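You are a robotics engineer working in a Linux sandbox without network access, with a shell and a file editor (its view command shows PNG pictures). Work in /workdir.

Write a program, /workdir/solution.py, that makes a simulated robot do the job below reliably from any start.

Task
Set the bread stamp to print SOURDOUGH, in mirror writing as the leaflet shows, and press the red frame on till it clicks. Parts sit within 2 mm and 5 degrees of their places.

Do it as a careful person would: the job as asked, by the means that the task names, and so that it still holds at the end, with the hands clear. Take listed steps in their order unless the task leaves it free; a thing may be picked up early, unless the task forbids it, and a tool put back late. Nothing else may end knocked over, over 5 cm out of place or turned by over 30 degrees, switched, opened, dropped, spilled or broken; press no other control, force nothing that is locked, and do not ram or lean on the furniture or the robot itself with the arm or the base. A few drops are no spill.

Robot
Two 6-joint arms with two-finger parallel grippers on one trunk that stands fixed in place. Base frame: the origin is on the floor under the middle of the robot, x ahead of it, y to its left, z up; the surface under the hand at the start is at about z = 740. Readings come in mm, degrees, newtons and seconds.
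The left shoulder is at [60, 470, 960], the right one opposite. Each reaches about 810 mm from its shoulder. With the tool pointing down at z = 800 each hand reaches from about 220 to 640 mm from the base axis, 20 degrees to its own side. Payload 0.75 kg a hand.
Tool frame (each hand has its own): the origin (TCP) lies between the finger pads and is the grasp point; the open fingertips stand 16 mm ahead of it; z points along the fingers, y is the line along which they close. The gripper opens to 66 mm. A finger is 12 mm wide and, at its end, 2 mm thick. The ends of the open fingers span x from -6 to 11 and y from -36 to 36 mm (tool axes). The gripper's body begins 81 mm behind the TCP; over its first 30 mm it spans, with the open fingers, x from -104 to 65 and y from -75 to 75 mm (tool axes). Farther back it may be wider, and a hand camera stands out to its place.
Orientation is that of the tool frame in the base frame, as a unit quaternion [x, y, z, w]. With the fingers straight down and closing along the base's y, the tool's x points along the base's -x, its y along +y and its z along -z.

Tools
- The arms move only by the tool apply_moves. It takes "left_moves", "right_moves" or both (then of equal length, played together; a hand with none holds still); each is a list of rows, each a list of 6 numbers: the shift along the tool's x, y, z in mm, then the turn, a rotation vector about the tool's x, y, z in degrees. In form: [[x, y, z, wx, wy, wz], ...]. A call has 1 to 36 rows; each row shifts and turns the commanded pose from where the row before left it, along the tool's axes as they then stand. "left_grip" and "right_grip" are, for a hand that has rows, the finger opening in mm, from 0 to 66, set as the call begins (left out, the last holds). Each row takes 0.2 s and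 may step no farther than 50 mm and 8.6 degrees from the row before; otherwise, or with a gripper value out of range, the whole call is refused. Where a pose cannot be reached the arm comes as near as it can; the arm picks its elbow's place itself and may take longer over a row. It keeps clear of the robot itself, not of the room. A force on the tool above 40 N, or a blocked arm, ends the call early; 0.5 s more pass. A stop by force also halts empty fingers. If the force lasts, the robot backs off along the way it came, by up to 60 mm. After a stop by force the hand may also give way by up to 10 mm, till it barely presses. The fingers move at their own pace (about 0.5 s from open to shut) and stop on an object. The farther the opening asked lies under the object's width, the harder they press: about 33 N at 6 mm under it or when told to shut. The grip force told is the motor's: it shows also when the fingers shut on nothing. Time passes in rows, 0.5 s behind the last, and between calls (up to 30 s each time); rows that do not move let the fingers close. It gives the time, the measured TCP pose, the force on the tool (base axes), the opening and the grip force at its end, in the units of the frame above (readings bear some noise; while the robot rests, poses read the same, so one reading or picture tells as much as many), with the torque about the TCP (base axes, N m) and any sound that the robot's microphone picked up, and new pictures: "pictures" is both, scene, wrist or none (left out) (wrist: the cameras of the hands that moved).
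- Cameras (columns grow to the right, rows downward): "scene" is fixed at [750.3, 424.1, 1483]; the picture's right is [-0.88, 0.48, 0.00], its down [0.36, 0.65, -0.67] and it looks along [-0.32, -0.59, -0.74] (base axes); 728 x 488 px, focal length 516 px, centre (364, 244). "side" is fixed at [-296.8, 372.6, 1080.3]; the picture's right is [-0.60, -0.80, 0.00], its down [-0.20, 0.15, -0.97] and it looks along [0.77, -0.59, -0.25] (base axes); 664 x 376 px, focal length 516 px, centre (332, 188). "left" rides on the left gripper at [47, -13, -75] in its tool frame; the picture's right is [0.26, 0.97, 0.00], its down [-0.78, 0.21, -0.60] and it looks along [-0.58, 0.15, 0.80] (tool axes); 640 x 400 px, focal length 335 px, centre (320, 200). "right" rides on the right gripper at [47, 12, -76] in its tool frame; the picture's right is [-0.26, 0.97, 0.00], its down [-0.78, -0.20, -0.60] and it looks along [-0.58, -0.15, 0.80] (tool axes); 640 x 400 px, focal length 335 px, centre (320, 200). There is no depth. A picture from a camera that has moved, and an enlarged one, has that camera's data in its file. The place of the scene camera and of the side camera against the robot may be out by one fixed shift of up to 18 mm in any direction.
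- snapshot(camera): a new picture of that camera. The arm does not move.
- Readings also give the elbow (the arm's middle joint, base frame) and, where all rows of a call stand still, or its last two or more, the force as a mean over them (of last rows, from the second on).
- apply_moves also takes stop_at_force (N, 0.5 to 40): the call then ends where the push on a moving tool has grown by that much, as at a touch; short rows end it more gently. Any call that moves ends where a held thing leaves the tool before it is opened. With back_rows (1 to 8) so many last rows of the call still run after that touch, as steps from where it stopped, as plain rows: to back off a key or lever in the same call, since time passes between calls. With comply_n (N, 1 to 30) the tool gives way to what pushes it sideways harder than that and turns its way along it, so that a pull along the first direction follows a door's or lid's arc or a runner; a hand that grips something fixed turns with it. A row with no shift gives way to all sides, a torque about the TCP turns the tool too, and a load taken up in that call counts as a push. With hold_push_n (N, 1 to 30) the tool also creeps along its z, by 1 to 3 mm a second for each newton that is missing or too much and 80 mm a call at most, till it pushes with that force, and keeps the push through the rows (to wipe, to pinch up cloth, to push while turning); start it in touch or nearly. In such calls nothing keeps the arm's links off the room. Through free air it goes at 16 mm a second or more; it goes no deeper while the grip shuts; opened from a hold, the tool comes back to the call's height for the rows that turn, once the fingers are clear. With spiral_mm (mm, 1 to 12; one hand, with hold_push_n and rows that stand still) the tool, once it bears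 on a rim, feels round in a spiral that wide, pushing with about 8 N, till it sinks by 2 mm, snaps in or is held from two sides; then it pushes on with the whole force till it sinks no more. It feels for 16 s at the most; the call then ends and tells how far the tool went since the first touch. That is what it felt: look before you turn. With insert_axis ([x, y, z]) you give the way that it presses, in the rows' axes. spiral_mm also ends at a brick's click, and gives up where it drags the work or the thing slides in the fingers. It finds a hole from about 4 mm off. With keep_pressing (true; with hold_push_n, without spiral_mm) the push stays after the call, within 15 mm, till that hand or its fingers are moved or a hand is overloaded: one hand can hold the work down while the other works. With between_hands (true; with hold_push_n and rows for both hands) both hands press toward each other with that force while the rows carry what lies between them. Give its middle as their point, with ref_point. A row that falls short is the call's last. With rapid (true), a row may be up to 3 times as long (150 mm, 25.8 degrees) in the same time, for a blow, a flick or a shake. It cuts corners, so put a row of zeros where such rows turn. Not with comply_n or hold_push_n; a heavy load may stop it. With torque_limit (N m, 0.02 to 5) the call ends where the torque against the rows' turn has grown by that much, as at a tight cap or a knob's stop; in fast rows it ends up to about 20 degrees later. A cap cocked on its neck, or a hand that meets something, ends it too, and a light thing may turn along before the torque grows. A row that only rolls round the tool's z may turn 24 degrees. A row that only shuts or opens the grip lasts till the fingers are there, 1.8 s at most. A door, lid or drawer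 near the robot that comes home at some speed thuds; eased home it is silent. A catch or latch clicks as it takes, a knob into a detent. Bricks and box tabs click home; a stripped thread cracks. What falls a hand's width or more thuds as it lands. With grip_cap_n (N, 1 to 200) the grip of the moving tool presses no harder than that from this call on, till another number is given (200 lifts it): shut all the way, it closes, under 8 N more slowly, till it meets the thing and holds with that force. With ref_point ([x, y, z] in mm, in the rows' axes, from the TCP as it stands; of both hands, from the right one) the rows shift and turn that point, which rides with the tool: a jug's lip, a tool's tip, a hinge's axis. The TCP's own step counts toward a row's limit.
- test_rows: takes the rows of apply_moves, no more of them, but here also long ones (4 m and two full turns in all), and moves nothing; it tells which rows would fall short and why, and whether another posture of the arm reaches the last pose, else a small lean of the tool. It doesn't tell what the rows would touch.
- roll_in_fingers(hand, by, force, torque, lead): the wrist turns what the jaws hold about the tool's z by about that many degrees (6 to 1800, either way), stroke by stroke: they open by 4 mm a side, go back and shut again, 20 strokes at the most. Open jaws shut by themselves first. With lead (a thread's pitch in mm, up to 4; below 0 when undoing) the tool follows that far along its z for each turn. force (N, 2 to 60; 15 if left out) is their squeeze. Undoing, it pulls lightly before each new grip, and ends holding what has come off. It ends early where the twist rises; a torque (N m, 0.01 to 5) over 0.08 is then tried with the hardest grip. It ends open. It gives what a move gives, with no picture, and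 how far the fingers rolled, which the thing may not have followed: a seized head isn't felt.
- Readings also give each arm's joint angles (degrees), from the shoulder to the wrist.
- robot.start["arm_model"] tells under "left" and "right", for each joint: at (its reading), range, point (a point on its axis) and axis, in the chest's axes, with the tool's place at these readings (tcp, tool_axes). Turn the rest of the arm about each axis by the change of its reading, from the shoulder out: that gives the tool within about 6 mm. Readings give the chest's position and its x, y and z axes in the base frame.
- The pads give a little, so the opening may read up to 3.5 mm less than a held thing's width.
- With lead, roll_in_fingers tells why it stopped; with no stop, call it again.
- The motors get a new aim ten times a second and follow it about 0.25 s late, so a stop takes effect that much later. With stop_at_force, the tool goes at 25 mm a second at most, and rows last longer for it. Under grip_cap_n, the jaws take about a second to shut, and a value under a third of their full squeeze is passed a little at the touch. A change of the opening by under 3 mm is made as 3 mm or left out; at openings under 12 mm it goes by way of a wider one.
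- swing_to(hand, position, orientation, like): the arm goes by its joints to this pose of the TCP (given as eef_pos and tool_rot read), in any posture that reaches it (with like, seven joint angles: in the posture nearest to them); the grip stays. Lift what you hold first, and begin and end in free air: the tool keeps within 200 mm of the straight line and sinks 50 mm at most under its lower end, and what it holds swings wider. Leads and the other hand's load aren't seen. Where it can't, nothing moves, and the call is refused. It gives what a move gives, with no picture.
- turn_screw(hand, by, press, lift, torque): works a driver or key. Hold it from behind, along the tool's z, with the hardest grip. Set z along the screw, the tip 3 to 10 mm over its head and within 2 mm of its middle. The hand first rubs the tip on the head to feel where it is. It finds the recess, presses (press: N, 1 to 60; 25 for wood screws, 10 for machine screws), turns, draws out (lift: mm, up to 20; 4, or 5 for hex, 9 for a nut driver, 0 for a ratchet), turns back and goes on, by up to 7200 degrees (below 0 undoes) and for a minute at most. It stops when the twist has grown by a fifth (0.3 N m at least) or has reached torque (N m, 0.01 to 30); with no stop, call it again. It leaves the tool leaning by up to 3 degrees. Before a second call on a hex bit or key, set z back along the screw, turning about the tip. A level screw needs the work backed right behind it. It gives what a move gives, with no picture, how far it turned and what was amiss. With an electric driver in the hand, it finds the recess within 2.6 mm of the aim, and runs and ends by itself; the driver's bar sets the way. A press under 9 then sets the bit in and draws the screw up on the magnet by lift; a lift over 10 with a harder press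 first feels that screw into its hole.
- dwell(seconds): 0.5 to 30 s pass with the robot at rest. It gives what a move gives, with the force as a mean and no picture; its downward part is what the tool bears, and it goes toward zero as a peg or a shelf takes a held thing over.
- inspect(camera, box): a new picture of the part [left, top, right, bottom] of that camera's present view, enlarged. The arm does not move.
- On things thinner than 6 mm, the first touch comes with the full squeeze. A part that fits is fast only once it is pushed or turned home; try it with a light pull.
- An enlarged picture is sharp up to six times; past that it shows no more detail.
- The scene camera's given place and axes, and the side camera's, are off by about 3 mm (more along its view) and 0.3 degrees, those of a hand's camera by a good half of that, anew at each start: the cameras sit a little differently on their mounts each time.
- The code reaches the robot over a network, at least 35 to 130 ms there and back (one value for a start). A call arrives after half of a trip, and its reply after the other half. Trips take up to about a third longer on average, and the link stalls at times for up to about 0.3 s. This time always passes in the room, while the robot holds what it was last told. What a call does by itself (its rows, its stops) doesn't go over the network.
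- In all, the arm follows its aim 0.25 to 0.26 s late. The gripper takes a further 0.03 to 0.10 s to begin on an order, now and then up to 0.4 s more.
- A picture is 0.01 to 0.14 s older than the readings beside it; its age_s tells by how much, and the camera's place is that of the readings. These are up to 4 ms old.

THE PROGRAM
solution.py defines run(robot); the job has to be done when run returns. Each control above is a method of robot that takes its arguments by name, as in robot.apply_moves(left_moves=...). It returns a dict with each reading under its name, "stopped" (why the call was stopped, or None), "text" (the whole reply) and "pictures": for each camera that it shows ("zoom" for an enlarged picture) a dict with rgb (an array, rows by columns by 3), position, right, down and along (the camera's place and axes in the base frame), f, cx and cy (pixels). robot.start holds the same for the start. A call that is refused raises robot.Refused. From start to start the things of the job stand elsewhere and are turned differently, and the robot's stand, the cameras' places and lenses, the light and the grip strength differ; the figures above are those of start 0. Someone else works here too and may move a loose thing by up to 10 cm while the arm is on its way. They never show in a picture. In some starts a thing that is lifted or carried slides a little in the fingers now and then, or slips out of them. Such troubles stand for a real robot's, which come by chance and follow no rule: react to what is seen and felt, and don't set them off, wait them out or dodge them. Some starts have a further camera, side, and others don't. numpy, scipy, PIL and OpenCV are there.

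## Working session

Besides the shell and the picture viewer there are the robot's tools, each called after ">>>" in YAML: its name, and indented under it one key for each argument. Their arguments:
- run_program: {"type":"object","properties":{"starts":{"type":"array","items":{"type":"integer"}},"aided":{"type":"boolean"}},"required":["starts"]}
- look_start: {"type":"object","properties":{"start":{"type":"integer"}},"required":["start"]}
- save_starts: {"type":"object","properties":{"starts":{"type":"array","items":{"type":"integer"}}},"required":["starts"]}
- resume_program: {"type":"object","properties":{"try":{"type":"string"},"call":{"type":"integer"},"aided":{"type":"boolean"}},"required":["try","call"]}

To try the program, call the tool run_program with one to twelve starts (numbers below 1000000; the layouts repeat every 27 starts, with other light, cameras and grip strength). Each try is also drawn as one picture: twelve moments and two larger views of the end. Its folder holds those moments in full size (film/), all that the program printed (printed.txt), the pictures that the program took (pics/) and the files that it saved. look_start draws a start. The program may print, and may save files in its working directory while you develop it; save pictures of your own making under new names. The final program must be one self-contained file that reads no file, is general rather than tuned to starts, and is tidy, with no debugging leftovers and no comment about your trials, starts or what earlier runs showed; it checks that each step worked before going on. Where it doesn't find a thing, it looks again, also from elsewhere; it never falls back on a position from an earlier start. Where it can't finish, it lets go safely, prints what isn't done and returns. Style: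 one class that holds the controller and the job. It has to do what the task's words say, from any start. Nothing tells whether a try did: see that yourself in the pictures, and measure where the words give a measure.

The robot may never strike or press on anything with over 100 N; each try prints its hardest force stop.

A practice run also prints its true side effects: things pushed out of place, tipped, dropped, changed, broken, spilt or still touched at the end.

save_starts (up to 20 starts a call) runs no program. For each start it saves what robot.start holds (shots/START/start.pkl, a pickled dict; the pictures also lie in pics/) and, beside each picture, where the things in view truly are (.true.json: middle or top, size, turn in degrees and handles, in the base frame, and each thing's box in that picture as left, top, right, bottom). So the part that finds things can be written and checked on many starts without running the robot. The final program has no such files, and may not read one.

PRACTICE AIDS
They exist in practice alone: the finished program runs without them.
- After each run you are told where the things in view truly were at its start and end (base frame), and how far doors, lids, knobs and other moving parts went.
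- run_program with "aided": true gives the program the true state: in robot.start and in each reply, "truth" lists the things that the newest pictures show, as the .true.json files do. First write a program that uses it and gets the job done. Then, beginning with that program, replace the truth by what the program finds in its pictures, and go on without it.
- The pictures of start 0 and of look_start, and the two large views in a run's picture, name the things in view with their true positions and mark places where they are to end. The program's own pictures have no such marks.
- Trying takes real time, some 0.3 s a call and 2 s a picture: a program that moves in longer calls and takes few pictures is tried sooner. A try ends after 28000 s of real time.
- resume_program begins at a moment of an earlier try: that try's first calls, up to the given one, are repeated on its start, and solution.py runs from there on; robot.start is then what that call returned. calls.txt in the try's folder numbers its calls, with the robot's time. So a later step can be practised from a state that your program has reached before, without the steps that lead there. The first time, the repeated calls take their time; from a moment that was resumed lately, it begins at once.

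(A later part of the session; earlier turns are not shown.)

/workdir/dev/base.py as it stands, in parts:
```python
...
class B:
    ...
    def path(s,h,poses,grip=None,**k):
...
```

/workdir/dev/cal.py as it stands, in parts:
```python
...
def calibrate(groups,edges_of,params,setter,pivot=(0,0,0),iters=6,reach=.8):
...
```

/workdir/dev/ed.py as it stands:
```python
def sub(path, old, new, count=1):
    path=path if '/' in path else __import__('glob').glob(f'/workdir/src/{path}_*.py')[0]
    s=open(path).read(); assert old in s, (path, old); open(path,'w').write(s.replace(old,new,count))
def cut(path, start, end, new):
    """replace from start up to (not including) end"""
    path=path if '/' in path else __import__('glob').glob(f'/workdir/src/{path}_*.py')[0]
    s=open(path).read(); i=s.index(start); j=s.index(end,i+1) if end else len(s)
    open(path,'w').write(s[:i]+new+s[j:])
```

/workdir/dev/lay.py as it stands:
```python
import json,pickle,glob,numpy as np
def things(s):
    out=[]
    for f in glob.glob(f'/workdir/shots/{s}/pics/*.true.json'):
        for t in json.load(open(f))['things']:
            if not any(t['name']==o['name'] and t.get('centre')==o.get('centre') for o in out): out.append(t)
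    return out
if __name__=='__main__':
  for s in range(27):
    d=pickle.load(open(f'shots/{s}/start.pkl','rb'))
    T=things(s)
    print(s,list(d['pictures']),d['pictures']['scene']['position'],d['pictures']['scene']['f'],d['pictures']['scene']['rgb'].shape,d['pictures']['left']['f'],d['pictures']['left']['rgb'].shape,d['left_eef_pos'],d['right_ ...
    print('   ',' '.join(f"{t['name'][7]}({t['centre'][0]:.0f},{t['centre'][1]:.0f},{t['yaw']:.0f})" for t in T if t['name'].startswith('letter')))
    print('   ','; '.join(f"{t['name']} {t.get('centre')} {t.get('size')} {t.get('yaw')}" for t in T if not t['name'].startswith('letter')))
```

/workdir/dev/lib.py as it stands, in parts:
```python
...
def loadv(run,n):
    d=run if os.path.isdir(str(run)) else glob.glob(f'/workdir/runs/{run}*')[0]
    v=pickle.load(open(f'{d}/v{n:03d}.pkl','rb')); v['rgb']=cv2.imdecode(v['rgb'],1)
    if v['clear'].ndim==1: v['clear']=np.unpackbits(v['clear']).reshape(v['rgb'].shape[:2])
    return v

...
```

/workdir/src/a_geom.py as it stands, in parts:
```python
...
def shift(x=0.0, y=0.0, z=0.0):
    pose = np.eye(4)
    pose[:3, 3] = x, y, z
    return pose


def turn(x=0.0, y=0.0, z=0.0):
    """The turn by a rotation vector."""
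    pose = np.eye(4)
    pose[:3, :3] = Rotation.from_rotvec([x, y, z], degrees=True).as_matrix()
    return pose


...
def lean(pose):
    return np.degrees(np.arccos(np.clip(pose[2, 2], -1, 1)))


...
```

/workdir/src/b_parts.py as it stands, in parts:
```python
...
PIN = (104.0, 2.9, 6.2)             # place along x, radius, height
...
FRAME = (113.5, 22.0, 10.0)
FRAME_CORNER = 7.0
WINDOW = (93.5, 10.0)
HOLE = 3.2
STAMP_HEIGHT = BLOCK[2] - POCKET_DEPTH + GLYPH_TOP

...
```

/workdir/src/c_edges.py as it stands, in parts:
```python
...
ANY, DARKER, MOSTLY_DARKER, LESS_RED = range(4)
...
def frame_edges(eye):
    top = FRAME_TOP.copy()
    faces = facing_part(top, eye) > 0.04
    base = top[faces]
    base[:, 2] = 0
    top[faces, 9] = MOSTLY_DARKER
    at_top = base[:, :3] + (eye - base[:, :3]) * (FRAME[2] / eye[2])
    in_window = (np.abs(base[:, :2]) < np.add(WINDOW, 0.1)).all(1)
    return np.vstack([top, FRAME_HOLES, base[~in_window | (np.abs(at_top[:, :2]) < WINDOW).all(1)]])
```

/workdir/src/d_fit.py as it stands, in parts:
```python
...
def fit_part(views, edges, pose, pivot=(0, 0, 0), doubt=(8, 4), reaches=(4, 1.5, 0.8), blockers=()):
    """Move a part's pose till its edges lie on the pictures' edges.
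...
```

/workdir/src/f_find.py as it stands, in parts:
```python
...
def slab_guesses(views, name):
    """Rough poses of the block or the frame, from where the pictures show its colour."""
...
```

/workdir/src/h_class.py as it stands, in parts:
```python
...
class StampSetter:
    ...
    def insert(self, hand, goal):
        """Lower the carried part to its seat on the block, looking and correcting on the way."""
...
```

View /tmp/a.png

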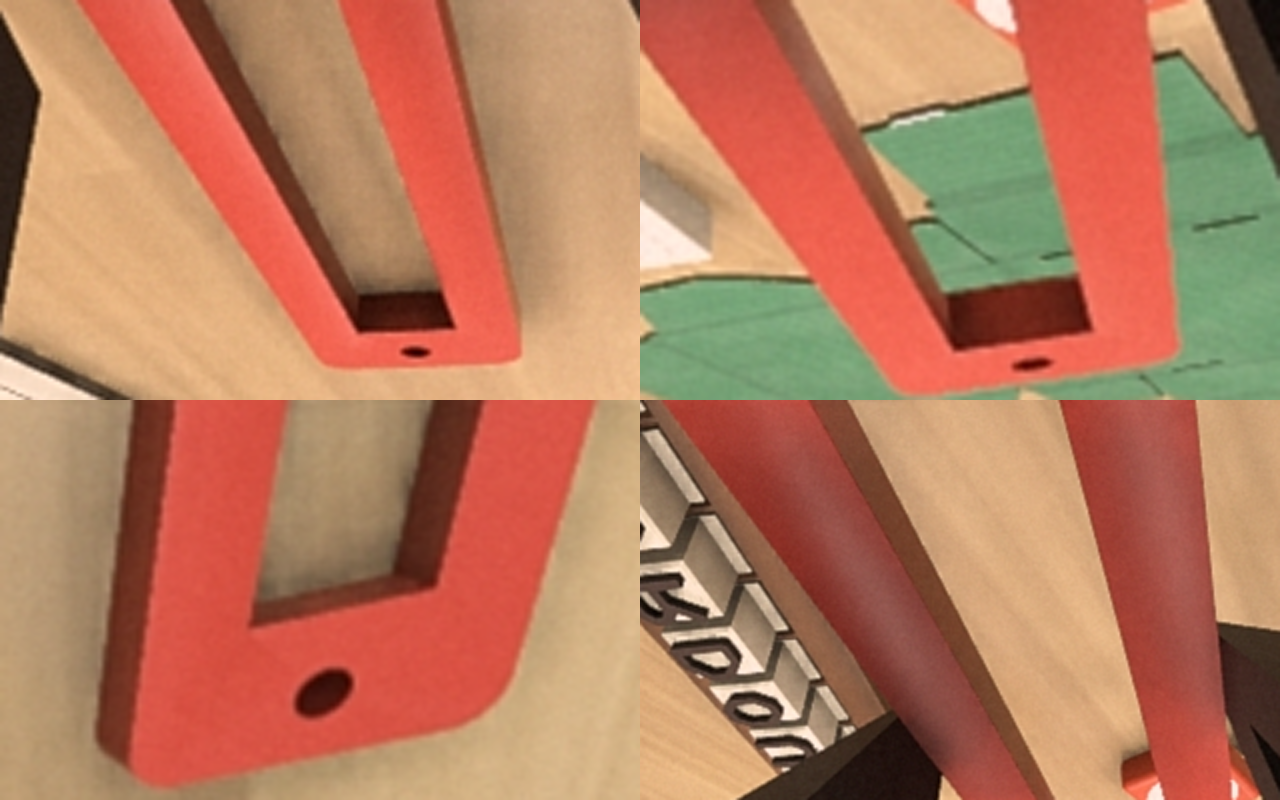

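```bash
cd /workdir && cat > dev/t6.py <<'E'
exec(open('/workdir/dev/cal.py').read())
groups=[]
for run in ('016_start0','016_start8','012_start22','013_start8'):
    ov,letters,b,f=pickle.load(open(f'runs/{run}/ov.pkl','rb'))
    for v in ov:
        for g in slab_guesses([v],'frame')[:1]:
            p,sc,rows=fit_part([v],frame_edges,g,(0,0,0),(10,3),(9,3,1.5))
            if sc>.6 and len(rows)>120: groups.append([[v],p,None])
for run,n in (('017_start8',1),('017_start8',2),('017_start8',3),('013_start0',48),('014_start0',46)):
    v=loadv(run,n)
    g=(v['frame']['pose'] if n<3 else v['tool']@v['load']['grip']) if n<4 else shift(599,-123,740)@turn(z=-94)
    p,sc,rows=fit_part([v],frame_edges,g,(0,0,0) if n<4 else (100,0,0),(12,4),(11,4,1.5,.8)); print(n,sc,len(rows))
    if sc>.6: groups.append([[v],p,None])
print(len(groups))
def setter(p): return dict(FRAME=(p['L'],22.,p['H']),FRAME_CORNER=p['cr'],WINDOW=(p['wx'],p['wy']),HOLE=p['h'],PIN=(p['px'],2.9,6.2))
g=calibrate(groups,lambda g,t:g['frame_edges'],dict(L=113.5,H=10,cr=7,wx=93.5,wy=10,h=3.2,px=104),setter,iters=12,reach=1.6)
for vs,P,_ in groups: print(round(P[2,3],1),round(lean(P),1),round(fit_part(vs,g['frame_edges'],P,doubt=(1e-3,1e-3),reaches=(.8,))[1],2),end='; ')
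E
python3 dev/t6.py; python3 - <<'E'
import sys; sys.path.insert(0,'/workdir/dev')
from lay import things
print([t for t in things(0) if 'frame' in t['name'] or 'stamp block' in t['name']])
E
```

```text
[{'name': 'bread stamp block', 'centre': [479.0, -119.0, 758.0], 'size': [230.0, 54.0, 36.0], 'yaw': -93.0, 'tilt': 0, 'foot_top_z': [740.0, 776.0], 'box': [219, 209, 339, 253]}, {'name': 'stamp frame', 'centre': [599.0, -123.0, 745.0], 'size': [227.0, 44.0, 10.0], 'yaw': -94.0, 'tilt': 0, 'foot_top_z': [740.0, 750.0], 'box': [196, 205, 305, 233]}]Traceback (most recent call last):
  File "/workdir/dev/t6.py", line 4, in <module>
    ov,letters,b,f=pickle.load(open(f'runs/{run}/ov.pkl','rb'))
    ^^^^^^^^^^^^^^
ValueError: not enough values to unpack (expected 4, got 2)
```

```bash
cd /workdir && sed -i "s/ov,letters,b,f=pickle.load(open(f'runs\/{run}\/ov.pkl','rb'))/ov=pickle.load(open(f'runs\/{run}\/ov.pkl','rb'))[0]/" dev/t6.py && python3 dev/t6.py
```

```text
1 0.778694515475341 175
2 0.7072583501896114 198
3 0.6606542867749178 175
48 0.8098464259954222 59
46 0.790407784640527 52
15
0 1617 L=114.73 H=6.60 cr=7.50 wx=94.81 wy=10.16 h=2.91 px=105.76
1 1716 L=115.92 H=5.33 cr=7.79 wx=96.00 wy=10.12 h=2.89 px=106.99
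2 1703 L=116.89 H=4.67 cr=7.89 wx=96.97 wy=10.11 h=2.89 px=107.91
3 1714 L=117.60 H=4.14 cr=7.87 wx=97.70 wy=10.10 h=2.90 px=108.61
4 1700 L=118.12 H=3.59 cr=7.81 wx=98.17 wy=10.10 h=2.90 px=109.10
5 1689 L=118.49 H=2.86 cr=7.65 wx=98.42 wy=10.10 h=2.90 px=109.48
6 6072 L=118.61 H=1.19 cr=7.28 wx=98.14 wy=10.15 h=2.91 px=109.52
7 6572 L=117.91 H=0.01 cr=7.00 wx=97.29 wy=10.13 h=2.91 px=108.83
8 7305 L=117.27 H=-0.08 cr=6.93 wx=96.68 wy=10.13 h=2.91 px=108.21
9 5985 L=116.81 H=0.22 cr=6.91 wx=96.25 wy=10.15 h=2.90 px=107.77
10 7284 L=116.37 H=-0.07 cr=6.87 wx=95.88 wy=10.13 h=2.90 px=107.35
11 6019 L=116.03 H=0.21 cr=6.88 wx=95.54 wy=10.15 h=2.90 px=107.01
sd [0.33 0.12 0.28 0.3  0.02 0.07 0.32]
740.0 2.0 0.96; 747.0 1.3 0.96; 744.6 5.3 0.88; 741.7 3.0 0.94; 740.7 4.6 0.9; 740.1 2.0 0.95; 743.8 2.0 0.93; 741.6 3.0 0.94; 741.1 4.5 0.92; 740.2 1.1 0.92; 743.1 4.5 0.96; 749.4 8.4 0.93; 856.3 1.2 0.87; 755.3 5.3 0.81; 754.2 3.7 0.9; 
```

```bash
cd /workdir && python3 - <<'E'
exec(open('/workdir/dev/ed.py').read())
sub('c','''    base = top[faces]
    base[:, 2] = 0
    top[faces, 9] = MOSTLY_DARKER
''','''    top[faces, 9] = MOSTLY_DARKER
    base = top[faces]
    base[:, 2] = np.where((np.abs(base[:, :2]) < np.add(WINDOW, 0.1)).all(1), WINDOW_CHAMFER, 0)
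    base[:, 6:9] *= -1
''')
sub('b','HOLE = 3.2\n','WINDOW_CHAMFER = 0.5\nHOLE = 3.2\n')
s=open('/workdir/dev/t6.py').read()
s=s.replace("FRAME=(p['L'],22.,p['H'])","FRAME=(113.5,22.,p['H']),WINDOW_CHAMFER=p['wc']").replace("dict(L=113.5,H=10,","dict(wc=1,H=10,")
open('/workdir/dev/t6.py','w').write(s)
E
python3 dev/t6.py
```

```text
1 0.8889146672047751 184
2 0.7997930758900831 212
3 0.7428193536608053 180
48 0.859373293629213 59
46 0.8559488776740383 52
15
0 1803 wc=0.61 H=8.19 cr=7.07 wx=93.53 wy=10.10 h=2.90 px=104.56
1 1809 wc=0.40 H=7.68 cr=7.11 wx=93.56 wy=10.12 h=2.89 px=104.60
2 1825 wc=0.27 H=7.45 cr=7.18 wx=93.55 wy=10.11 h=2.88 px=104.59
3 1825 wc=0.21 H=7.34 cr=7.20 wx=93.57 wy=10.11 h=2.88 px=104.61
4 1821 wc=0.17 H=7.27 cr=7.22 wx=93.59 wy=10.10 h=2.88 px=104.61
5 1817 wc=0.16 H=7.25 cr=7.25 wx=93.59 wy=10.09 h=2.88 px=104.62
6 7026 wc=0.75 H=8.14 cr=7.10 wx=93.64 wy=10.14 h=2.90 px=104.55
7 7148 wc=0.77 H=8.18 cr=7.01 wx=93.63 wy=10.14 h=2.91 px=104.55
8 7180 wc=0.76 H=8.17 cr=7.03 wx=93.63 wy=10.15 h=2.91 px=104.53
9 7174 wc=0.75 H=8.16 cr=7.02 wx=93.62 wy=10.15 h=2.91 px=104.53
10 7181 wc=0.75 H=8.15 cr=7.03 wx=93.62 wy=10.15 h=2.91 px=104.52
11 7177 wc=0.75 H=8.15 cr=7.03 wx=93.61 wy=10.15 h=2.91 px=104.52
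sd [0.14 0.12 0.28 0.11 0.02 0.06 0.12]
737.4 1.6 0.96; 742.4 0.6 0.97; 742.1 1.2 0.94; 741.0 1.3 0.96; 738.2 1.1 0.96; 739.2 0.8 0.96; 738.4 2.5 0.95; 741.0 1.3 0.96; 738.1 1.1 0.96; 739.5 0.1 0.96; 734.8 3.9 0.96; 741.5 8.5 0.93; 848.4 1.3 0.88; 745.5 1.6 0.92; 741.5 2.4 0.93; 
```

```bash
cd /workdir && ls runs/017_start8/film pics | head -40; python3 -c "
import cv2;print(cv2.imread('runs/017_start8/film.png').shape)"
```

```text
pics:

runs/017_start8/film:
00_0s.png
01_30s.png
02_62s.png
03_99s.png
04_128s.png
05_159s.png
06_206s.png
07_261s.png
08_331s.png
09_411s.png
10_516s.png
11_608s.png
(1000, 1280, 3)
```

View /workdir/runs/017_start8/film.png

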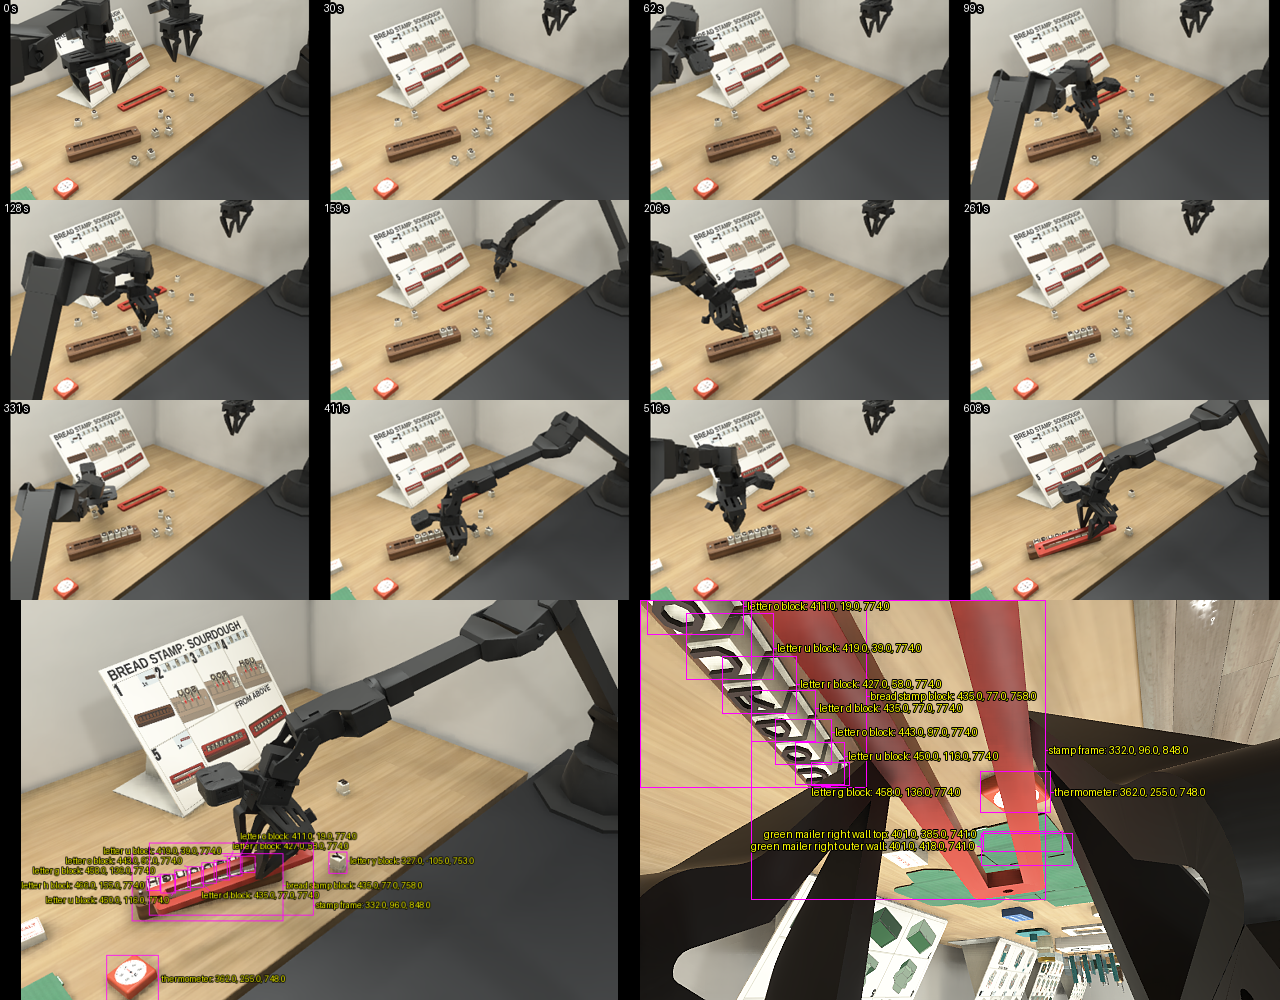

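```bash
cd /workdir && ls src dev && wc -l src/*.py && cat src/a_geom.py src/b_parts.py src/c_edges.py
```

```text
dev:
ba1.py
ba2.py
base.py
brief.py
cal.py
dbg.py
e1.py
e2.py
e3.py
e4.py
e5.py
e6.py
e7.py
e8.py
ed.py
fake.py
fing.py
gridv.py
kin.py
lay.py
lib.py
mk.sh
mont.py
plot.py
t1.py
t2.py
t3.py
t4.py
t5.py
t6.py
vis0.py

src:
a_geom.py
b_parts.py
c_edges.py
d_fit.py
e_arm.py
f_find.py
g_plan.py
h_class.py
   76 src/a_geom.py
   50 src/b_parts.py
  223 src/c_edges.py
  133 src/d_fit.py
   85 src/e_arm.py
  157 src/f_find.py
   93 src/g_plan.py
  534 src/h_class.py
 1351 total
import itertools

import cv2
import numpy as np
from scipy import ndimage
from scipy.spatial import ConvexHull
from scipy.spatial.transform import Rotation


# ---------------------------------------------------------------- poses (4 x 4, mm and degrees)

def shift(x=0.0, y=0.0, z=0.0):
    pose = np.eye(4)
    pose[:3, 3] = x, y, z
    return pose


def turn(x=0.0, y=0.0, z=0.0):
    """The turn by a rotation vector."""
    pose = np.eye(4)
    pose[:3, :3] = Rotation.from_rotvec([x, y, z], degrees=True).as_matrix()
    return pose


def inv(pose):
    return np.linalg.inv(pose)


def carry(pose, points):
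    return np.asarray(points, float) @ pose[:3, :3].T + pose[:3, 3]


def twist(pose):
    """Shift and rotation vector of a pose, as six numbers."""
    return np.r_[pose[:3, 3], Rotation.from_matrix(pose[:3, :3]).as_rotvec(degrees=True)]


def untwist(six):
    return shift(*six[:3]) @ turn(*six[3:])


def heading(pose):
    return np.degrees(np.arctan2(pose[1, 0], pose[0, 0]))


def lean(pose):
    return np.degrees(np.arccos(np.clip(pose[2, 2], -1, 1)))


def wrap(angle, period=360.0):
    return (angle + period / 2) % period - period / 2


def norm(vectors):
    return np.linalg.norm(vectors, axis=-1)


def box(x, y, z):
    """Corners of the box with these (low, high) extents."""
    return np.array(list(itertools.product(x, y, z)), float)


def planes(corners):
    """Face planes of the convex solid round some corners."""
    return np.unique(ConvexHull(corners).equations.round(6), axis=0)


def hidden(points, eye, solid, margin=0.0):
    """Which points a convex solid, grown by a margin, hides from the eye."""
    near = points @ solid[:, :3].T + solid[:, 3] - margin
    far = solid[:, :3] @ eye + solid[:, 3] - margin
    cut = near / np.where(np.abs(near - far) < 1e-9, 1e-9, near - far)
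    enter = np.where((near > 0) & (far <= 0), cut, 0.0).max(axis=1)
    leave = np.where((near <= 0) & (far > 0), cut, 1.0).min(axis=1)
    return (enter < leave) & ~((near > 0) & (far > 0)).any(axis=1)


# ---------------------------------------------------------------- the parts (mm)

WORD = "SOURDOUGH"
TABLE_Z = 740.0

# A letter: origin under the middle of its foot, y toward the top of the glyph.
FOOT = (8.5, 13.0, 7.5)             # half length, half width, height
BODY = (8.5, 9.5, 23.5)
BEVEL = 0.8
GLYPH_TOP = 26.5
STROKE = 2.4
GLYPHS = {                          # middle lines of the mirrored strokes
    "S": [[(-5.1, 4.2), (-2.6, 6.6), (2.6, 6.6), (5.1, 4.2), (5.1, 2.2), (2.6, 0.3), (-2.6, -0.3), (-5.1, -2.2),
           (-5.1, -4.2), (-2.6, -6.6), (2.6, -6.6), (5.1, -4.2)]],
    "O": [[(2.0, 6.6), (5.1, 3.3), (5.1, -3.3), (2.0, -6.6), (-2.0, -6.6), (-5.1, -3.3), (-5.1, 3.3), (-2.0, 6.6),
           (2.0, 6.6)]],
    "U": [[(5.1, 6.6), (5.1, -3.3), (2.0, -6.6), (-2.0, -6.6), (-5.1, -3.3), (-5.1, 6.6)]],
    "R": [[(5.1, -6.6), (5.1, 6.6), (-2.6, 6.6), (-5.1, 4.6), (-5.1, 1.8), (-2.6, -0.2), (5.1, -0.2)],
          [(-0.5, -0.2), (-5.1, -6.6)]],
    "D": [[(5.1, 6.6), (-1.0, 6.6), (-5.1, 2.6), (-5.1, -2.6), (-1.0, -6.6), (5.1, -6.6), (5.1, 6.6)]],
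    "G": [[(-5.1, 4.0), (-2.0, 6.6), (2.0, 6.6), (5.1, 3.3), (5.1, -3.3), (2.0, -6.6), (-2.6, -6.6), (-5.1, -4.0),
           (-5.1, -0.6), (-0.5, -0.6)]],
    "H": [[(5.1, 6.6), (5.1, -6.6)], [(-5.1, 6.6), (-5.1, -6.6)], [(-5.1, 0.0), (5.1, 0.0)]],
    "E": [[(-5.1, 6.6), (5.1, 6.6), (5.1, -6.6), (-5.1, -6.6)], [(5.1, 0.0), (-3.0, 0.0)]],
    "Y": [[(5.1, 6.6), (0.0, 0.0), (-5.1, 6.6)], [(0.0, 0.0), (0.0, -6.6)]],
}
SYMMETRIC = "SOH"                   # the same after half a turn

# The stamp block: origin in the middle of its top face, x toward the word's first letter.
BLOCK = (115.0, 27.0, 30.0)
BLOCK_CORNER = 8.3
PITCH = 21.0
MOUTH = (9.93, 14.43)               # half sizes of a pocket at the top of its chamfer
CHAMFER = 1.18
POCKET_DEPTH = 7.8
PIN = (104.0, 2.9, 6.2)             # place along x, radius, height

# The frame: origin in the middle of its underside.
FRAME = (113.5, 22.0, 10.0)
FRAME_CORNER = 7.0
WINDOW = (93.5, 10.0)
WINDOW_CHAMFER = 0.5
HOLE = 3.2
STAMP_HEIGHT = BLOCK[2] - POCKET_DEPTH + GLYPH_TOP


def flat(pose, height=0.0):
    """The level pose at a height above the table that is nearest to a pose."""
    return shift(pose[0, 3], pose[1, 3], TABLE_Z + height) @ turn(z=heading(pose))

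# ---------------------------------------------------------------- edges that the parts show

# An edge sample is a row: its middle (3), half its run (3), a way across it (3), and the change
# of colour expected along that way.
ANY, DARKER, MOSTLY_DARKER, LESS_RED = range(4)
UP = np.array([0.0, 0.0, 1.0])


def edge(start, end, across, kind, piece=4.0):
    start, end = np.array(start, float), np.array(end, float)
    count = max(1, round(norm(end - start) / piece))
    run = (end - start) / count
    rows = np.empty((count, 10))
    rows[:, :3] = start + (np.arange(count)[:, None] + 0.5) * run
    rows[:, 3:] = np.r_[0.4 * run, across, kind]
    return rows


def rim(half_x, half_y, corner=0.0, trim=0.0):
    """The sides of a level, rounded rectangle, each as (start, end, outward normal)."""
    sides = []
    for quarter in range(4):
        long, wide = (half_x, half_y) if quarter % 2 == 0 else (half_y, half_x)
        spin = turn(z=90 * quarter)[:3, :3]
        ends = [(long, -wide + corner + trim, 0), (long, wide - corner - trim, 0)]
        sides.append((spin @ ends[0], spin @ ends[1], spin[:, 0]))
        for angle in np.radians([15, 45, 75]) if corner else ():
            out = np.array([np.cos(angle), np.sin(angle), 0])
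            middle = np.array([long - corner, wide - corner, 0]) + corner * out
            along = 0.15 * corner * np.cross(UP, out)
            sides.append((spin @ (middle - along), spin @ (middle + along), spin @ out))
    return sides


def ring(centre, radius, kind, inward=False):
    rows = []
    for angle in np.radians(np.arange(0, 360, 45)):
        out = np.array([np.cos(angle), np.sin(angle), 0])
        rows.append(np.r_[centre + radius * out, 0.15 * radius * np.cross(UP, out), -out if inward else out, kind])
    return np.array(rows)


def glyph_mask(letter, scale, half=10.0):
    """The glyph as a picture, with rows along y and columns along x."""
    size = round(2 * half * scale)
    mask = np.zeros((size, size), np.uint8)

    def fixed(points):
        return np.round(((np.array(points) + half) * scale - 0.5) * 16).astype(np.int32)

    radius = STROKE / 2 - 0.5 / scale
    for line in map(np.array, GLYPHS[letter]):
        is_open = (line[0] != line[-1]).any()
        for k, (start, end) in enumerate(zip(line, line[1:])):
            along = (end - start) / norm(end - start) * radius
            side = np.array([-along[1], along[0]])
            cv2.circle(mask, tuple(map(int, fixed(end))), round(radius * scale * 16), 1, -1, shift=4)
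            start = start - along * (is_open and k == 0)
            end = end + along * (is_open and k == len(line) - 2)
            cv2.fillConvexPoly(mask, fixed([start + side, end + side, end - side, start - side]), 1, shift=4)
    return mask


def glyph_outline(letter, scale=40):
    """Signed distance from the glyph, with points on its outline and their outward normals."""
    mask = glyph_mask(letter, scale)
    field = ndimage.distance_transform_edt(1 - mask) - ndimage.distance_transform_edt(mask)
    field = ndimage.gaussian_filter(field / scale, 3)
    slope = np.stack(np.gradient(field)[::-1], -1) * scale
    pixels = np.vstack([c[::scale, 0] for c in cv2.findContours(mask, cv2.RETR_LIST, cv2.CHAIN_APPROX_NONE)[0]])
    normals = slope[pixels[:, 1], pixels[:, 0]]
    straight = norm(normals) > 0.97
    normals = normals[straight] / norm(normals[straight])[:, None]
    points = (pixels[straight] + 0.5) / scale - 10 - normals * field[pixels[straight, 1], pixels[straight, 0], None]
    return field, points, normals


OUTLINES = {letter: glyph_outline(letter) for letter in GLYPHS}
FOOT_BOX = box((-FOOT[0], FOOT[0]), (-FOOT[1], FOOT[1]), (0, FOOT[2]))
BODY_BOX = box((-BODY[0], BODY[0]), (-BODY[1], BODY[1]), (0, BODY[2] - BEVEL))
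GLYPH_BOX = box((-6.3, 6.3), (-7.8, 7.8), (0, GLYPH_TOP))
LETTER_SOLIDS = [planes(FOOT_BOX), planes(BODY_BOX)]
LETTER_HULL = planes(np.vstack([BODY_BOX, GLYPH_BOX]))


def on_glyph(letter, points, eye, heights, margin):
    """Which lines of sight through the points meet the glyph at any of these heights."""
    field = OUTLINES[letter][0]
    meets = np.zeros(len(points), bool)
    for z in heights:
        xy = points[:, :2] + (eye[:2] - points[:, :2]) * ((z - points[:, 2]) / (eye[2] - points[:, 2]))[:, None]
        cell = np.clip(((xy + 10) * len(field) / 20).astype(int), 0, len(field) - 1)
        meets |= field[cell[:, 1], cell[:, 0]] < margin
    return meets


def letter_edges(letter, eye):
    """The edges of a letter (of a blank one for None) that can be seen from the eye."""
    rows = []
    shoulder = BODY[2] - BEVEL
    for start, end, out in rim(*BODY[:2], trim=1.0):
        rows.append(edge(start + UP * shoulder, end + UP * shoulder, out, ANY, 2.5))
    for start, end, out in rim(*FOOT[:2], trim=0.5):
        if out @ (eye - start) > 0 or eye[2] < 0:
            rows.append(edge(start, end, out, ANY, 2.5))
        if abs(out[1]) > 0.5:
            rows.append(edge(start + UP * FOOT[2], end + UP * FOOT[2], out, ANY, 2.5))
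    for sx, sy in itertools.product((-1, 1), repeat=2):
        rows.append(edge((sx * BODY[0], sy * BODY[1], FOOT[2]), (sx * BODY[0], sy * BODY[1], shoulder), UP, ANY, 2.5))
        rows.append(edge((sx * FOOT[0], sy * FOOT[1], 0), (sx * FOOT[0], sy * FOOT[1], FOOT[2]), UP, ANY, 2.5))
        rows.append(edge((sx * FOOT[0], sy * BODY[1], FOOT[2]), (sx * FOOT[0], sy * FOOT[1], FOOT[2]), UP, ANY))
    rows = np.vstack(rows)
    for solid in LETTER_SOLIDS:
        rows = rows[~hidden(rows[:, :3], eye, solid, -0.05)]
    if letter is None or eye[2] < GLYPH_TOP + 15:
        return rows
    levels = np.linspace(BODY[2], GLYPH_TOP, 7)
    rows = rows[~on_glyph(letter, rows[:, :3], eye, levels, 0.4)]
    _, points, normals = OUTLINES[letter]
    facing = ((eye[:2] - points) * normals).sum(1) > 0
    middle = np.c_[points, np.where(facing, BODY[2], GLYPH_TOP)]
    across = np.c_[-normals, np.zeros(len(points))]
    glyph = np.c_[middle, 0.3 * np.cross(UP, across), across, np.full(len(points), DARKER)]
    return np.vstack([rows, glyph[~on_glyph(letter, middle - 0.4 * across, eye, levels, 0.2)]])


def pocket_x(index):
    return (len(WORD) // 2 - index) * PITCH


def block_parts():
    """The block's edges that always show, and those that show only from the side they face."""
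    always, sided = [], []
    for start, end, out in rim(*BLOCK[:2], BLOCK_CORNER):
        always.append(edge(start, end, out, ANY, 6))
        sided.append(edge(start - UP * BLOCK[2], end - UP * BLOCK[2], out, ANY, 12))
    for index in range(len(WORD)):
        centre = np.array([pocket_x(index), 0, 0])
        for start, end, out in rim(*MOUTH, trim=1.0):
            always.append(edge(centre + start, centre + end, -out, MOSTLY_DARKER, 6))
    for side in (-1, 1):
        always.append(ring(np.array([side * PIN[0], 0, PIN[2]]), PIN[1] - 1.0, MOSTLY_DARKER))
    return np.vstack(always), np.vstack(sided)


def pocket_walls():
    """Upper and lower edges of the pockets' walls; 'across' is the way that a wall faces."""
    upper, lower = [], []
    for index in range(len(WORD)):
        centre = np.array([pocket_x(index), 0, 0])
        for start, end, out in rim(MOUTH[0] - CHAMFER, MOUTH[1] - CHAMFER, trim=1.0):
            upper.append(edge(centre + start - UP * CHAMFER, centre + end - UP * CHAMFER, -out, DARKER, 6))
            lower.append(edge(centre + start - UP * POCKET_DEPTH, centre + end - UP * POCKET_DEPTH, -out, DARKER, 6))
    return np.vstack(upper), np.vstack(lower)


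BLOCK_TOP, BLOCK_BASE = block_parts()
WALL_TOP, WALL_BASE = pocket_walls()


def facing_part(rows, eye):
    """How squarely the face under each edge looks at the eye."""
    sight = eye - rows[:, :3]
    return (sight * rows[:, 6:9]).sum(1) / norm(sight)


def block_edges(eye):
    upper, lower = WALL_TOP.copy(), WALL_BASE.copy()
    faces = facing_part(upper, eye)
    upper[faces < 0.04, 9] = ANY
    at_rim = lower[:, :3] + (eye - lower[:, :3]) * ((POCKET_DEPTH - CHAMFER) / (eye[2] + POCKET_DEPTH))
    inside = ((np.abs(at_rim[:, 0] - np.round(lower[:, 0] / PITCH) * PITCH) < MOUTH[0] - CHAMFER)
              & (np.abs(at_rim[:, 1]) < MOUTH[1] - CHAMFER))
    lower[:, 6:9] *= -1
    return np.vstack([BLOCK_TOP, BLOCK_BASE[facing_part(BLOCK_BASE, eye) > 0.05], upper[faces > -0.45],
                      lower[inside & (faces > 0.06)]])


def pocket_pose(index):
    return shift(pocket_x(index), 0, -POCKET_DEPTH)


def stamp_edges(eye, letters):
    """The edges of the block with these letters in its first pockets."""
    rows = block_edges(eye)
    filled = (rows[:, 2] < -0.1) & (rows[:, 2] > -BLOCK[2] + 1) & (rows[:, 0] > pocket_x(len(letters) - 0.5))
    rows = [rows[~filled]]
    for index, letter in enumerate(letters):
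        own = letter_edges(letter, eye - pocket_pose(index)[:3, 3])
        own[:, :3] += pocket_pose(index)[:3, 3]
        rows.append(own[own[:, 2] > 1])
    rows = np.vstack(rows)
    for index in range(len(letters)):
        local = rows[:, :3] - pocket_pose(index)[:3, 3]
        own = (np.abs(local[:, :2]) < np.add(BODY[:2], 0.1)).all(1)
        rows = rows[own | ~hidden(local, eye - pocket_pose(index)[:3, 3], LETTER_HULL, 0.2)]
    return rows


def frame_parts():
    top = [edge(start + UP * FRAME[2], end + UP * FRAME[2], out, LESS_RED, 6)
           for start, end, out in rim(*FRAME[:2], FRAME_CORNER)]
    top += [edge(start + UP * FRAME[2], end + UP * FRAME[2], -out, LESS_RED, 5)
            for start, end, out in rim(*WINDOW, trim=0.5)]
    holes = [ring(np.array([side * PIN[0], 0, FRAME[2]]), HOLE, DARKER, inward=True) for side in (-1, 1)]
    return np.vstack(top), np.vstack(holes)


FRAME_TOP, FRAME_HOLES = frame_parts()


def frame_edges(eye):
    top = FRAME_TOP.copy()
    faces = facing_part(top, eye) > 0.04
    top[faces, 9] = MOSTLY_DARKER
    base = top[faces]
    base[:, 2] = np.where((np.abs(base[:, :2]) < np.add(WINDOW, 0.1)).all(1), WINDOW_CHAMFER, 0)
    base[:, 6:9] *= -1
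    at_top = base[:, :3] + (eye - base[:, :3]) * (FRAME[2] / eye[2])
    in_window = (np.abs(base[:, :2]) < np.add(WINDOW, 0.1)).all(1)
    return np.vstack([top, FRAME_HOLES, base[~in_window | (np.abs(at_top[:, :2]) < WINDOW).all(1)]])
```

```bash
cd /workdir && cat src/d_fit.py src/e_arm.py
```

```text
# ---------------------------------------------------------------- fitting a part to pictures

def project(view, points):
    """Pixels and depths of base-frame points."""
    offset = np.asarray(points, float) - view["position"]
    depth = np.maximum(offset @ view["along"], 1.0)
    pixels = np.stack([offset @ view["right"], offset @ view["down"]], -1) * (view["f"] / depth[..., None])
    return pixels + (view["cx"], view["cy"]), depth


def in_picture(view, pixels, border=0.0):
    size = np.array(view["rgb"].shape[1::-1])
    return ((pixels > border) & (pixels < size - border)).all(-1)


def colours_at(image, pixels):
    pixels = (pixels - 0.5).astype(np.float32)
    return cv2.remap(image, pixels[..., 0], pixels[..., 1], cv2.INTER_LINEAR, borderMode=cv2.BORDER_REPLICATE)


def edge_candidates(view, pose, rows, pivot, reach, blockers):
    """Search a picture across each edge sample. Gives the samples that can be seen, how a change of
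    the pose moves them, and the offsets (mm) and strengths of the best colour steps near each."""
    points = carry(pose, rows[:, :3])
    pixels, depth = project(view, points)
    seen = in_picture(view, pixels, 4) & (depth > 20)
    for solid, margin in itertools.chain(view["fingers"], blockers):
        seen &= ~hidden(points, view["position"], solid, margin)
    run = project(view, points + rows[:, 3:6] @ pose[:3, :3].T)[0] - pixels
    seen &= norm(run) > 0.2 * norm(rows[:, 3:6]) * view["f"] / depth
    if seen.sum() < 6:
        return None
    rows, points, pixels, depth, run = rows[seen], points[seen], pixels[seen], depth[seen], run[seen]
    normal = run[:, ::-1] * (1, -1) / norm(run)[:, None]
    across = project(view, points + 0.1 * rows[:, 6:9] @ pose[:3, :3].T)[0] - pixels
    normal *= np.where((normal * across).sum(1) < 0, -1, 1)[:, None]
    pixel_mm = depth / view["f"]
    stride = max(0.7, reach / np.median(pixel_mm) / 60)
    steps = np.arange(-(count := int(reach / np.median(pixel_mm) / stride) + 5), count + 1) * stride
    spots = pixels[:, None] + steps[:, None] * normal[:, None]
    image = view["rgb"].astype(np.float32)
    profile = np.mean([colours_at(image, spots + t * run[:, None]) for t in np.linspace(-1, 1, 7)], axis=0)
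    level = ndimage.gaussian_filter1d(profile.mean(2), 2.5, axis=1) + 25
    step = 4 * ndimage.gaussian_filter1d(profile, 1.3, axis=1, order=1)
    grey = step.mean(2)
    tint = step - grey[..., None] * profile / (profile.mean(2, keepdims=True) + 5)
    size = np.sqrt(grey ** 2 + 3 * (tint ** 2).sum(2))
    red = step[..., 0] - step[..., 1]
    kind = rows[:, 9, None]
    answer = np.select([kind == DARKER, kind == MOSTLY_DARKER, kind == LESS_RED],
                       [-grey, np.where(grey < 0, size, 0.3 * size), -red], size)
    left, middle, right = answer[:, :-2], answer[:, 1:-1], answer[:, 2:]
    peak = (middle > left) & (middle >= right) & (middle > 0) & in_picture(view, spots[:, 1:-1], 2)
    contrast = np.where(peak, middle / level[:, 1:-1], 0.0) ** 2
    strength = contrast / (contrast + np.where(kind == DARKER, 0.1, 0.06) ** 2)
    offset = steps[1:-1] + stride * 0.5 * (left - right) / np.minimum(left - 2 * middle + right, -1e-6)
    best = np.argsort(-contrast, axis=1)[:, :3 + int(reach)]
    pull = (normal @ [view["right"], view["down"]]
            - ((pixels - (view["cx"], view["cy"])) * normal).sum(1)[:, None] / view["f"] * view["along"])
    pull = pull @ pose[:3, :3]
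    motion = np.c_[pull, np.radians(np.cross(rows[:, :3] - pivot, pull))]
    return (rows, motion, np.take_along_axis(offset, best, 1) * pixel_mm[:, None],
            np.take_along_axis(strength, best, 1), pixel_mm)


def fit_part(views, edges, pose, pivot=(0, 0, 0), doubt=(8, 4), reaches=(4, 1.5, 0.8), blockers=()):
    """Move a part's pose till its edges lie on the pictures' edges.

    doubt is how far off the given pose may be (mm, degrees); reaches are the search widths of the
    rounds. Gives the pose, the share of the visible edge samples that were found, and those samples
    with how well each was found.
    """
    first, pivot = pose, np.array(pivot, float)
    prior = 1 / np.repeat(doubt, 3) ** 2
    chance = np.random.default_rng(0)
    for round_, reach in enumerate(reaches):
        found = [edge_candidates(view, pose, edges(carry(inv(pose), view["position"])), pivot, reach, blockers)
                 for view in views]
        found = [each for each in found if each is not None]
        if not found:
            return first, 0.0, np.zeros((0, 11))
        rows, motion, offset, strength, pixel_mm = (np.concatenate(part) for part in zip(*found))
        so_far = twist(inv(first @ shift(*pivot)) @ pose @ shift(*pivot))
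        sharp = np.maximum(0.8 * pixel_mm, 0.12)
        tries = np.zeros((40 if round_ == 0 else 8 if reach > 1 else 1, 6))
        tries[1:, :3] = chance.uniform(-0.8, 0.8, (len(tries) - 1, 3)) * reach * (1, 1, 0.3)
        tries[1:, 5] = chance.uniform(-0.5, 0.5, len(tries) - 1) * min(doubt[1], reach)
        for slack in np.geomspace(0.35 * reach, 0.1, 9):
            width = np.maximum(sharp, slack)
            miss = offset - (tries @ motion.T)[..., None]
            vote = strength * np.exp(-0.5 * (miss / width[:, None]) ** 2)
            share = vote / (vote.sum(2, keepdims=True) + 0.15) / (9 * width[:, None] ** 2)
            normal = (share.sum(2)[:, None] * motion.T) @ motion + np.diag(prior)
            wish = (share * miss).sum(2) @ motion - prior * (so_far + tries)
            tries += np.linalg.solve(normal, wish[..., None])[..., 0]
        miss = offset - (tries @ motion.T)[..., None]
        hits = (strength * np.exp(-0.5 * (miss / (sharp[:, None] + 0.05 * reach)) ** 2)).max(2)
        best = np.argmax(hits.sum(1) - 2 * ((so_far + tries) ** 2) @ prior)
        pose = pose @ shift(*pivot) @ untwist(tries[best]) @ shift(*-pivot)
    return pose, hits[best].mean(), np.c_[rows, hits[best]]


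def evidence(fit):
    return (fit[2][:, 10] - 0.45).sum()


def locate_slab(view, edges, guess, pivot, blockers=()):
    """The pose of the block or the frame from a rough guess, or None. Since they look much the same
    all along, the fit has to beat those that lie whole pockets farther on."""
    starts = [guess @ shift(y=across) for across in (0, -14, 14)]
    best = max((fit_part([view], edges, start, pivot, (12, 4), (11, 4, 1.5, 0.8), blockers) for start in starts),
               key=evidence)
    fits = [fit_part([view], edges, best[0] @ shift(k * PITCH), pivot, (4, 1), (4, 1.5, 0.8), blockers)
            for k in range(-3, 4)]
    second, best = sorted(fits, key=evidence)[-2:]
    DEBUG("pitch", [round(evidence(fit)) for fit in fits], round(best[1], 2))
    return best[0] if best[1] > 0.5 and evidence(best) > max(10, evidence(second) + 5) else None


def moved_view(pose, view):
    """The same picture with its camera carried by a pose."""
    axes = {name: pose[:3, :3] @ view[name] for name in ("right", "down", "along")}
    return {**view, **axes, "position": carry(pose, view["position"])}


def zoom_box(view, pixels):
    """A part of the picture that has its shape and holds these pixels."""
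    size = np.array(view["rgb"].shape[1::-1])
    low, high = np.clip(pixels.min(0), 0, size), np.clip(pixels.max(0), 0, size)
    span = size * np.clip(((high - low) / size).max(), 1 / 5, 1)
    corner = np.clip((low + high - span) / 2, 0, size - span)
    return [int(value) for value in np.r_[corner, corner + span].round()]

# ---------------------------------------------------------------- the arm and its gripper

UPPER_ARM, FOREARM, HAND = 305.9, 300.0, 199.7
DOWN = turn(y=180)
# Joints: yaw, shoulder (from upright), elbow, forearm roll, wrist pitch, wrist spin.
JOINT_LOW = np.array([-120.0, -60.0, 14.0, -150.0, 15.0, -170.0])
JOINT_HIGH = np.array([120.0, 79.0, 150.0, 150.0, 122.0, 170.0])
FRICTION = np.array([0.25, 0.8, 0.35, 0.2, 0.12, 0.25])     # how far a joint trails its aim
SAG = np.array([0.0, 1.25, 0.65, 0.0, 0.0, 0.0])
JOINT_EASE = np.array([20.0, 12.0, 25.0, 50.0, 22.0, 15.0])      # a joint nearer to its end than this is strained

# Corners of a finger in the tool frame; y counts outward from its pad.
FINGER = np.array([(-5, 0, 17), (6, 0, 17), (-5, 2, 17), (6, 2, 17), (15.4, 0, -35), (19, 19, -37), (-20, 0, -62),
                   (-20, 19, -62)], float)
KNUCKLE = np.array([(15.4, 5, -35), (19, 19, -37), (24, 5, -43), (24, 26, -43), (24, 5, -58), (24, 26, -58),
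                    (-17, 5, -46), (-17, 26, -58)], float)


def tool_pose(joints, shoulder):
    yaw, lift, bend, roll, pitch, spin = joints
    return (shift(*shoulder) @ turn(z=yaw) @ turn(y=lift) @ shift(z=UPPER_ARM) @ turn(y=bend) @ shift(z=FOREARM)
            @ turn(z=roll) @ turn(y=pitch) @ turn(z=spin) @ shift(z=HAND))


def joint_angles(poses, shoulder):
    """Joint angles for one tool pose or many; out of reach, the elbow comes out straight."""
    x, y, z = np.moveaxis(poses[..., :3, 3] - HAND * poses[..., :3, 2] - shoulder, -1, 0)
    yaw, out = np.arctan2(y, x), np.hypot(x, y)
    bend = np.arccos(np.clip((out ** 2 + z ** 2 - UPPER_ARM ** 2 - FOREARM ** 2) / (2 * UPPER_ARM * FOREARM), -1, 1))
    lift = np.arctan2(out, z) - np.arctan2(FOREARM * np.sin(bend), UPPER_ARM + FOREARM * np.cos(bend))
    level, slope = np.sin(lift + bend), np.cos(lift + bend)
    forearm = np.stack([np.cos(yaw) * slope, np.sin(yaw) * slope, -level, -np.sin(yaw), np.cos(yaw), 0 * yaw,
                        np.cos(yaw) * level, np.sin(yaw) * level, slope], -1)
    wrist = forearm.reshape(*yaw.shape, 3, 3) @ poses[..., :3, :3]
    roll = np.arctan2(wrist[..., 1, 2], wrist[..., 0, 2])
    spin = np.arctan2(wrist[..., 2, 1], -wrist[..., 2, 0])
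    return np.degrees(np.stack([yaw, lift, bend, roll, np.arccos(np.clip(wrist[..., 2, 2], -1, 1)), spin], -1))


def nudged(angles, goal, shoulder):
    """Joint angles that take the fingertips to the place and heading of a nearby pose while the two
    stickiest joints, yaw and elbow, stay as they are. The tool leans a little for it."""
    def miss(trial):
        pose = tool_pose(trial, shoulder)
        return np.r_[carry(pose, 22 * UP) - carry(goal, 22 * UP), twist(pose @ inv(goal))[5]]

    ways = np.eye(6)[[1, 3, 4, 5]]
    for _ in range(2):
        slopes = np.array([miss(angles + 0.1 * way) - miss(angles) for way in ways]).T / 0.1
        angles = angles - np.linalg.lstsq(slopes, miss(angles), rcond=1e-3)[0] @ ways
    return angles


def between(start, end, step=45.0, angle=8.0):
    """Poses along the straight way from start to end, without start."""
    way = end[:3, 3] - start[:3, 3]
    spin = twist(inv(start) @ end)[3:]
    count = max(1, int(np.ceil(max(norm(way) / step, norm(spin) / angle))))
    return [shift(*way * part) @ start @ turn(*spin * part) for part in np.arange(1, count + 1) / count]


def finger_corners(corners, width):
    return [(corners + (0, width / 2, 0)) * (1, side, 1) for side in (-1, 1)]


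def finger_shapes(width):
    return finger_corners(FINGER, width) + finger_corners(KNUCKLE, width)


def solids(pose, shapes, margin):
    """Convex solids, given by their corners in a pose's frame, as things that block the view."""
    return [(planes(carry(pose, corners)), margin) for corners in shapes]


HANDS = ("left", "right")
TRAVEL_Z = TABLE_Z + 110
SETTLING_ROWS = 2


def strain(poses, shoulder):
    """How awkward poses are for an arm; endless where it cannot take them."""
    angles = joint_angles(poses, shoulder)
    room = np.minimum(angles - JOINT_LOW, JOINT_HIGH - angles)
    return np.where((room > 0).all(-1), (np.clip(1 - room / JOINT_EASE, 0, 1) ** 2).sum(-1), np.inf)
```

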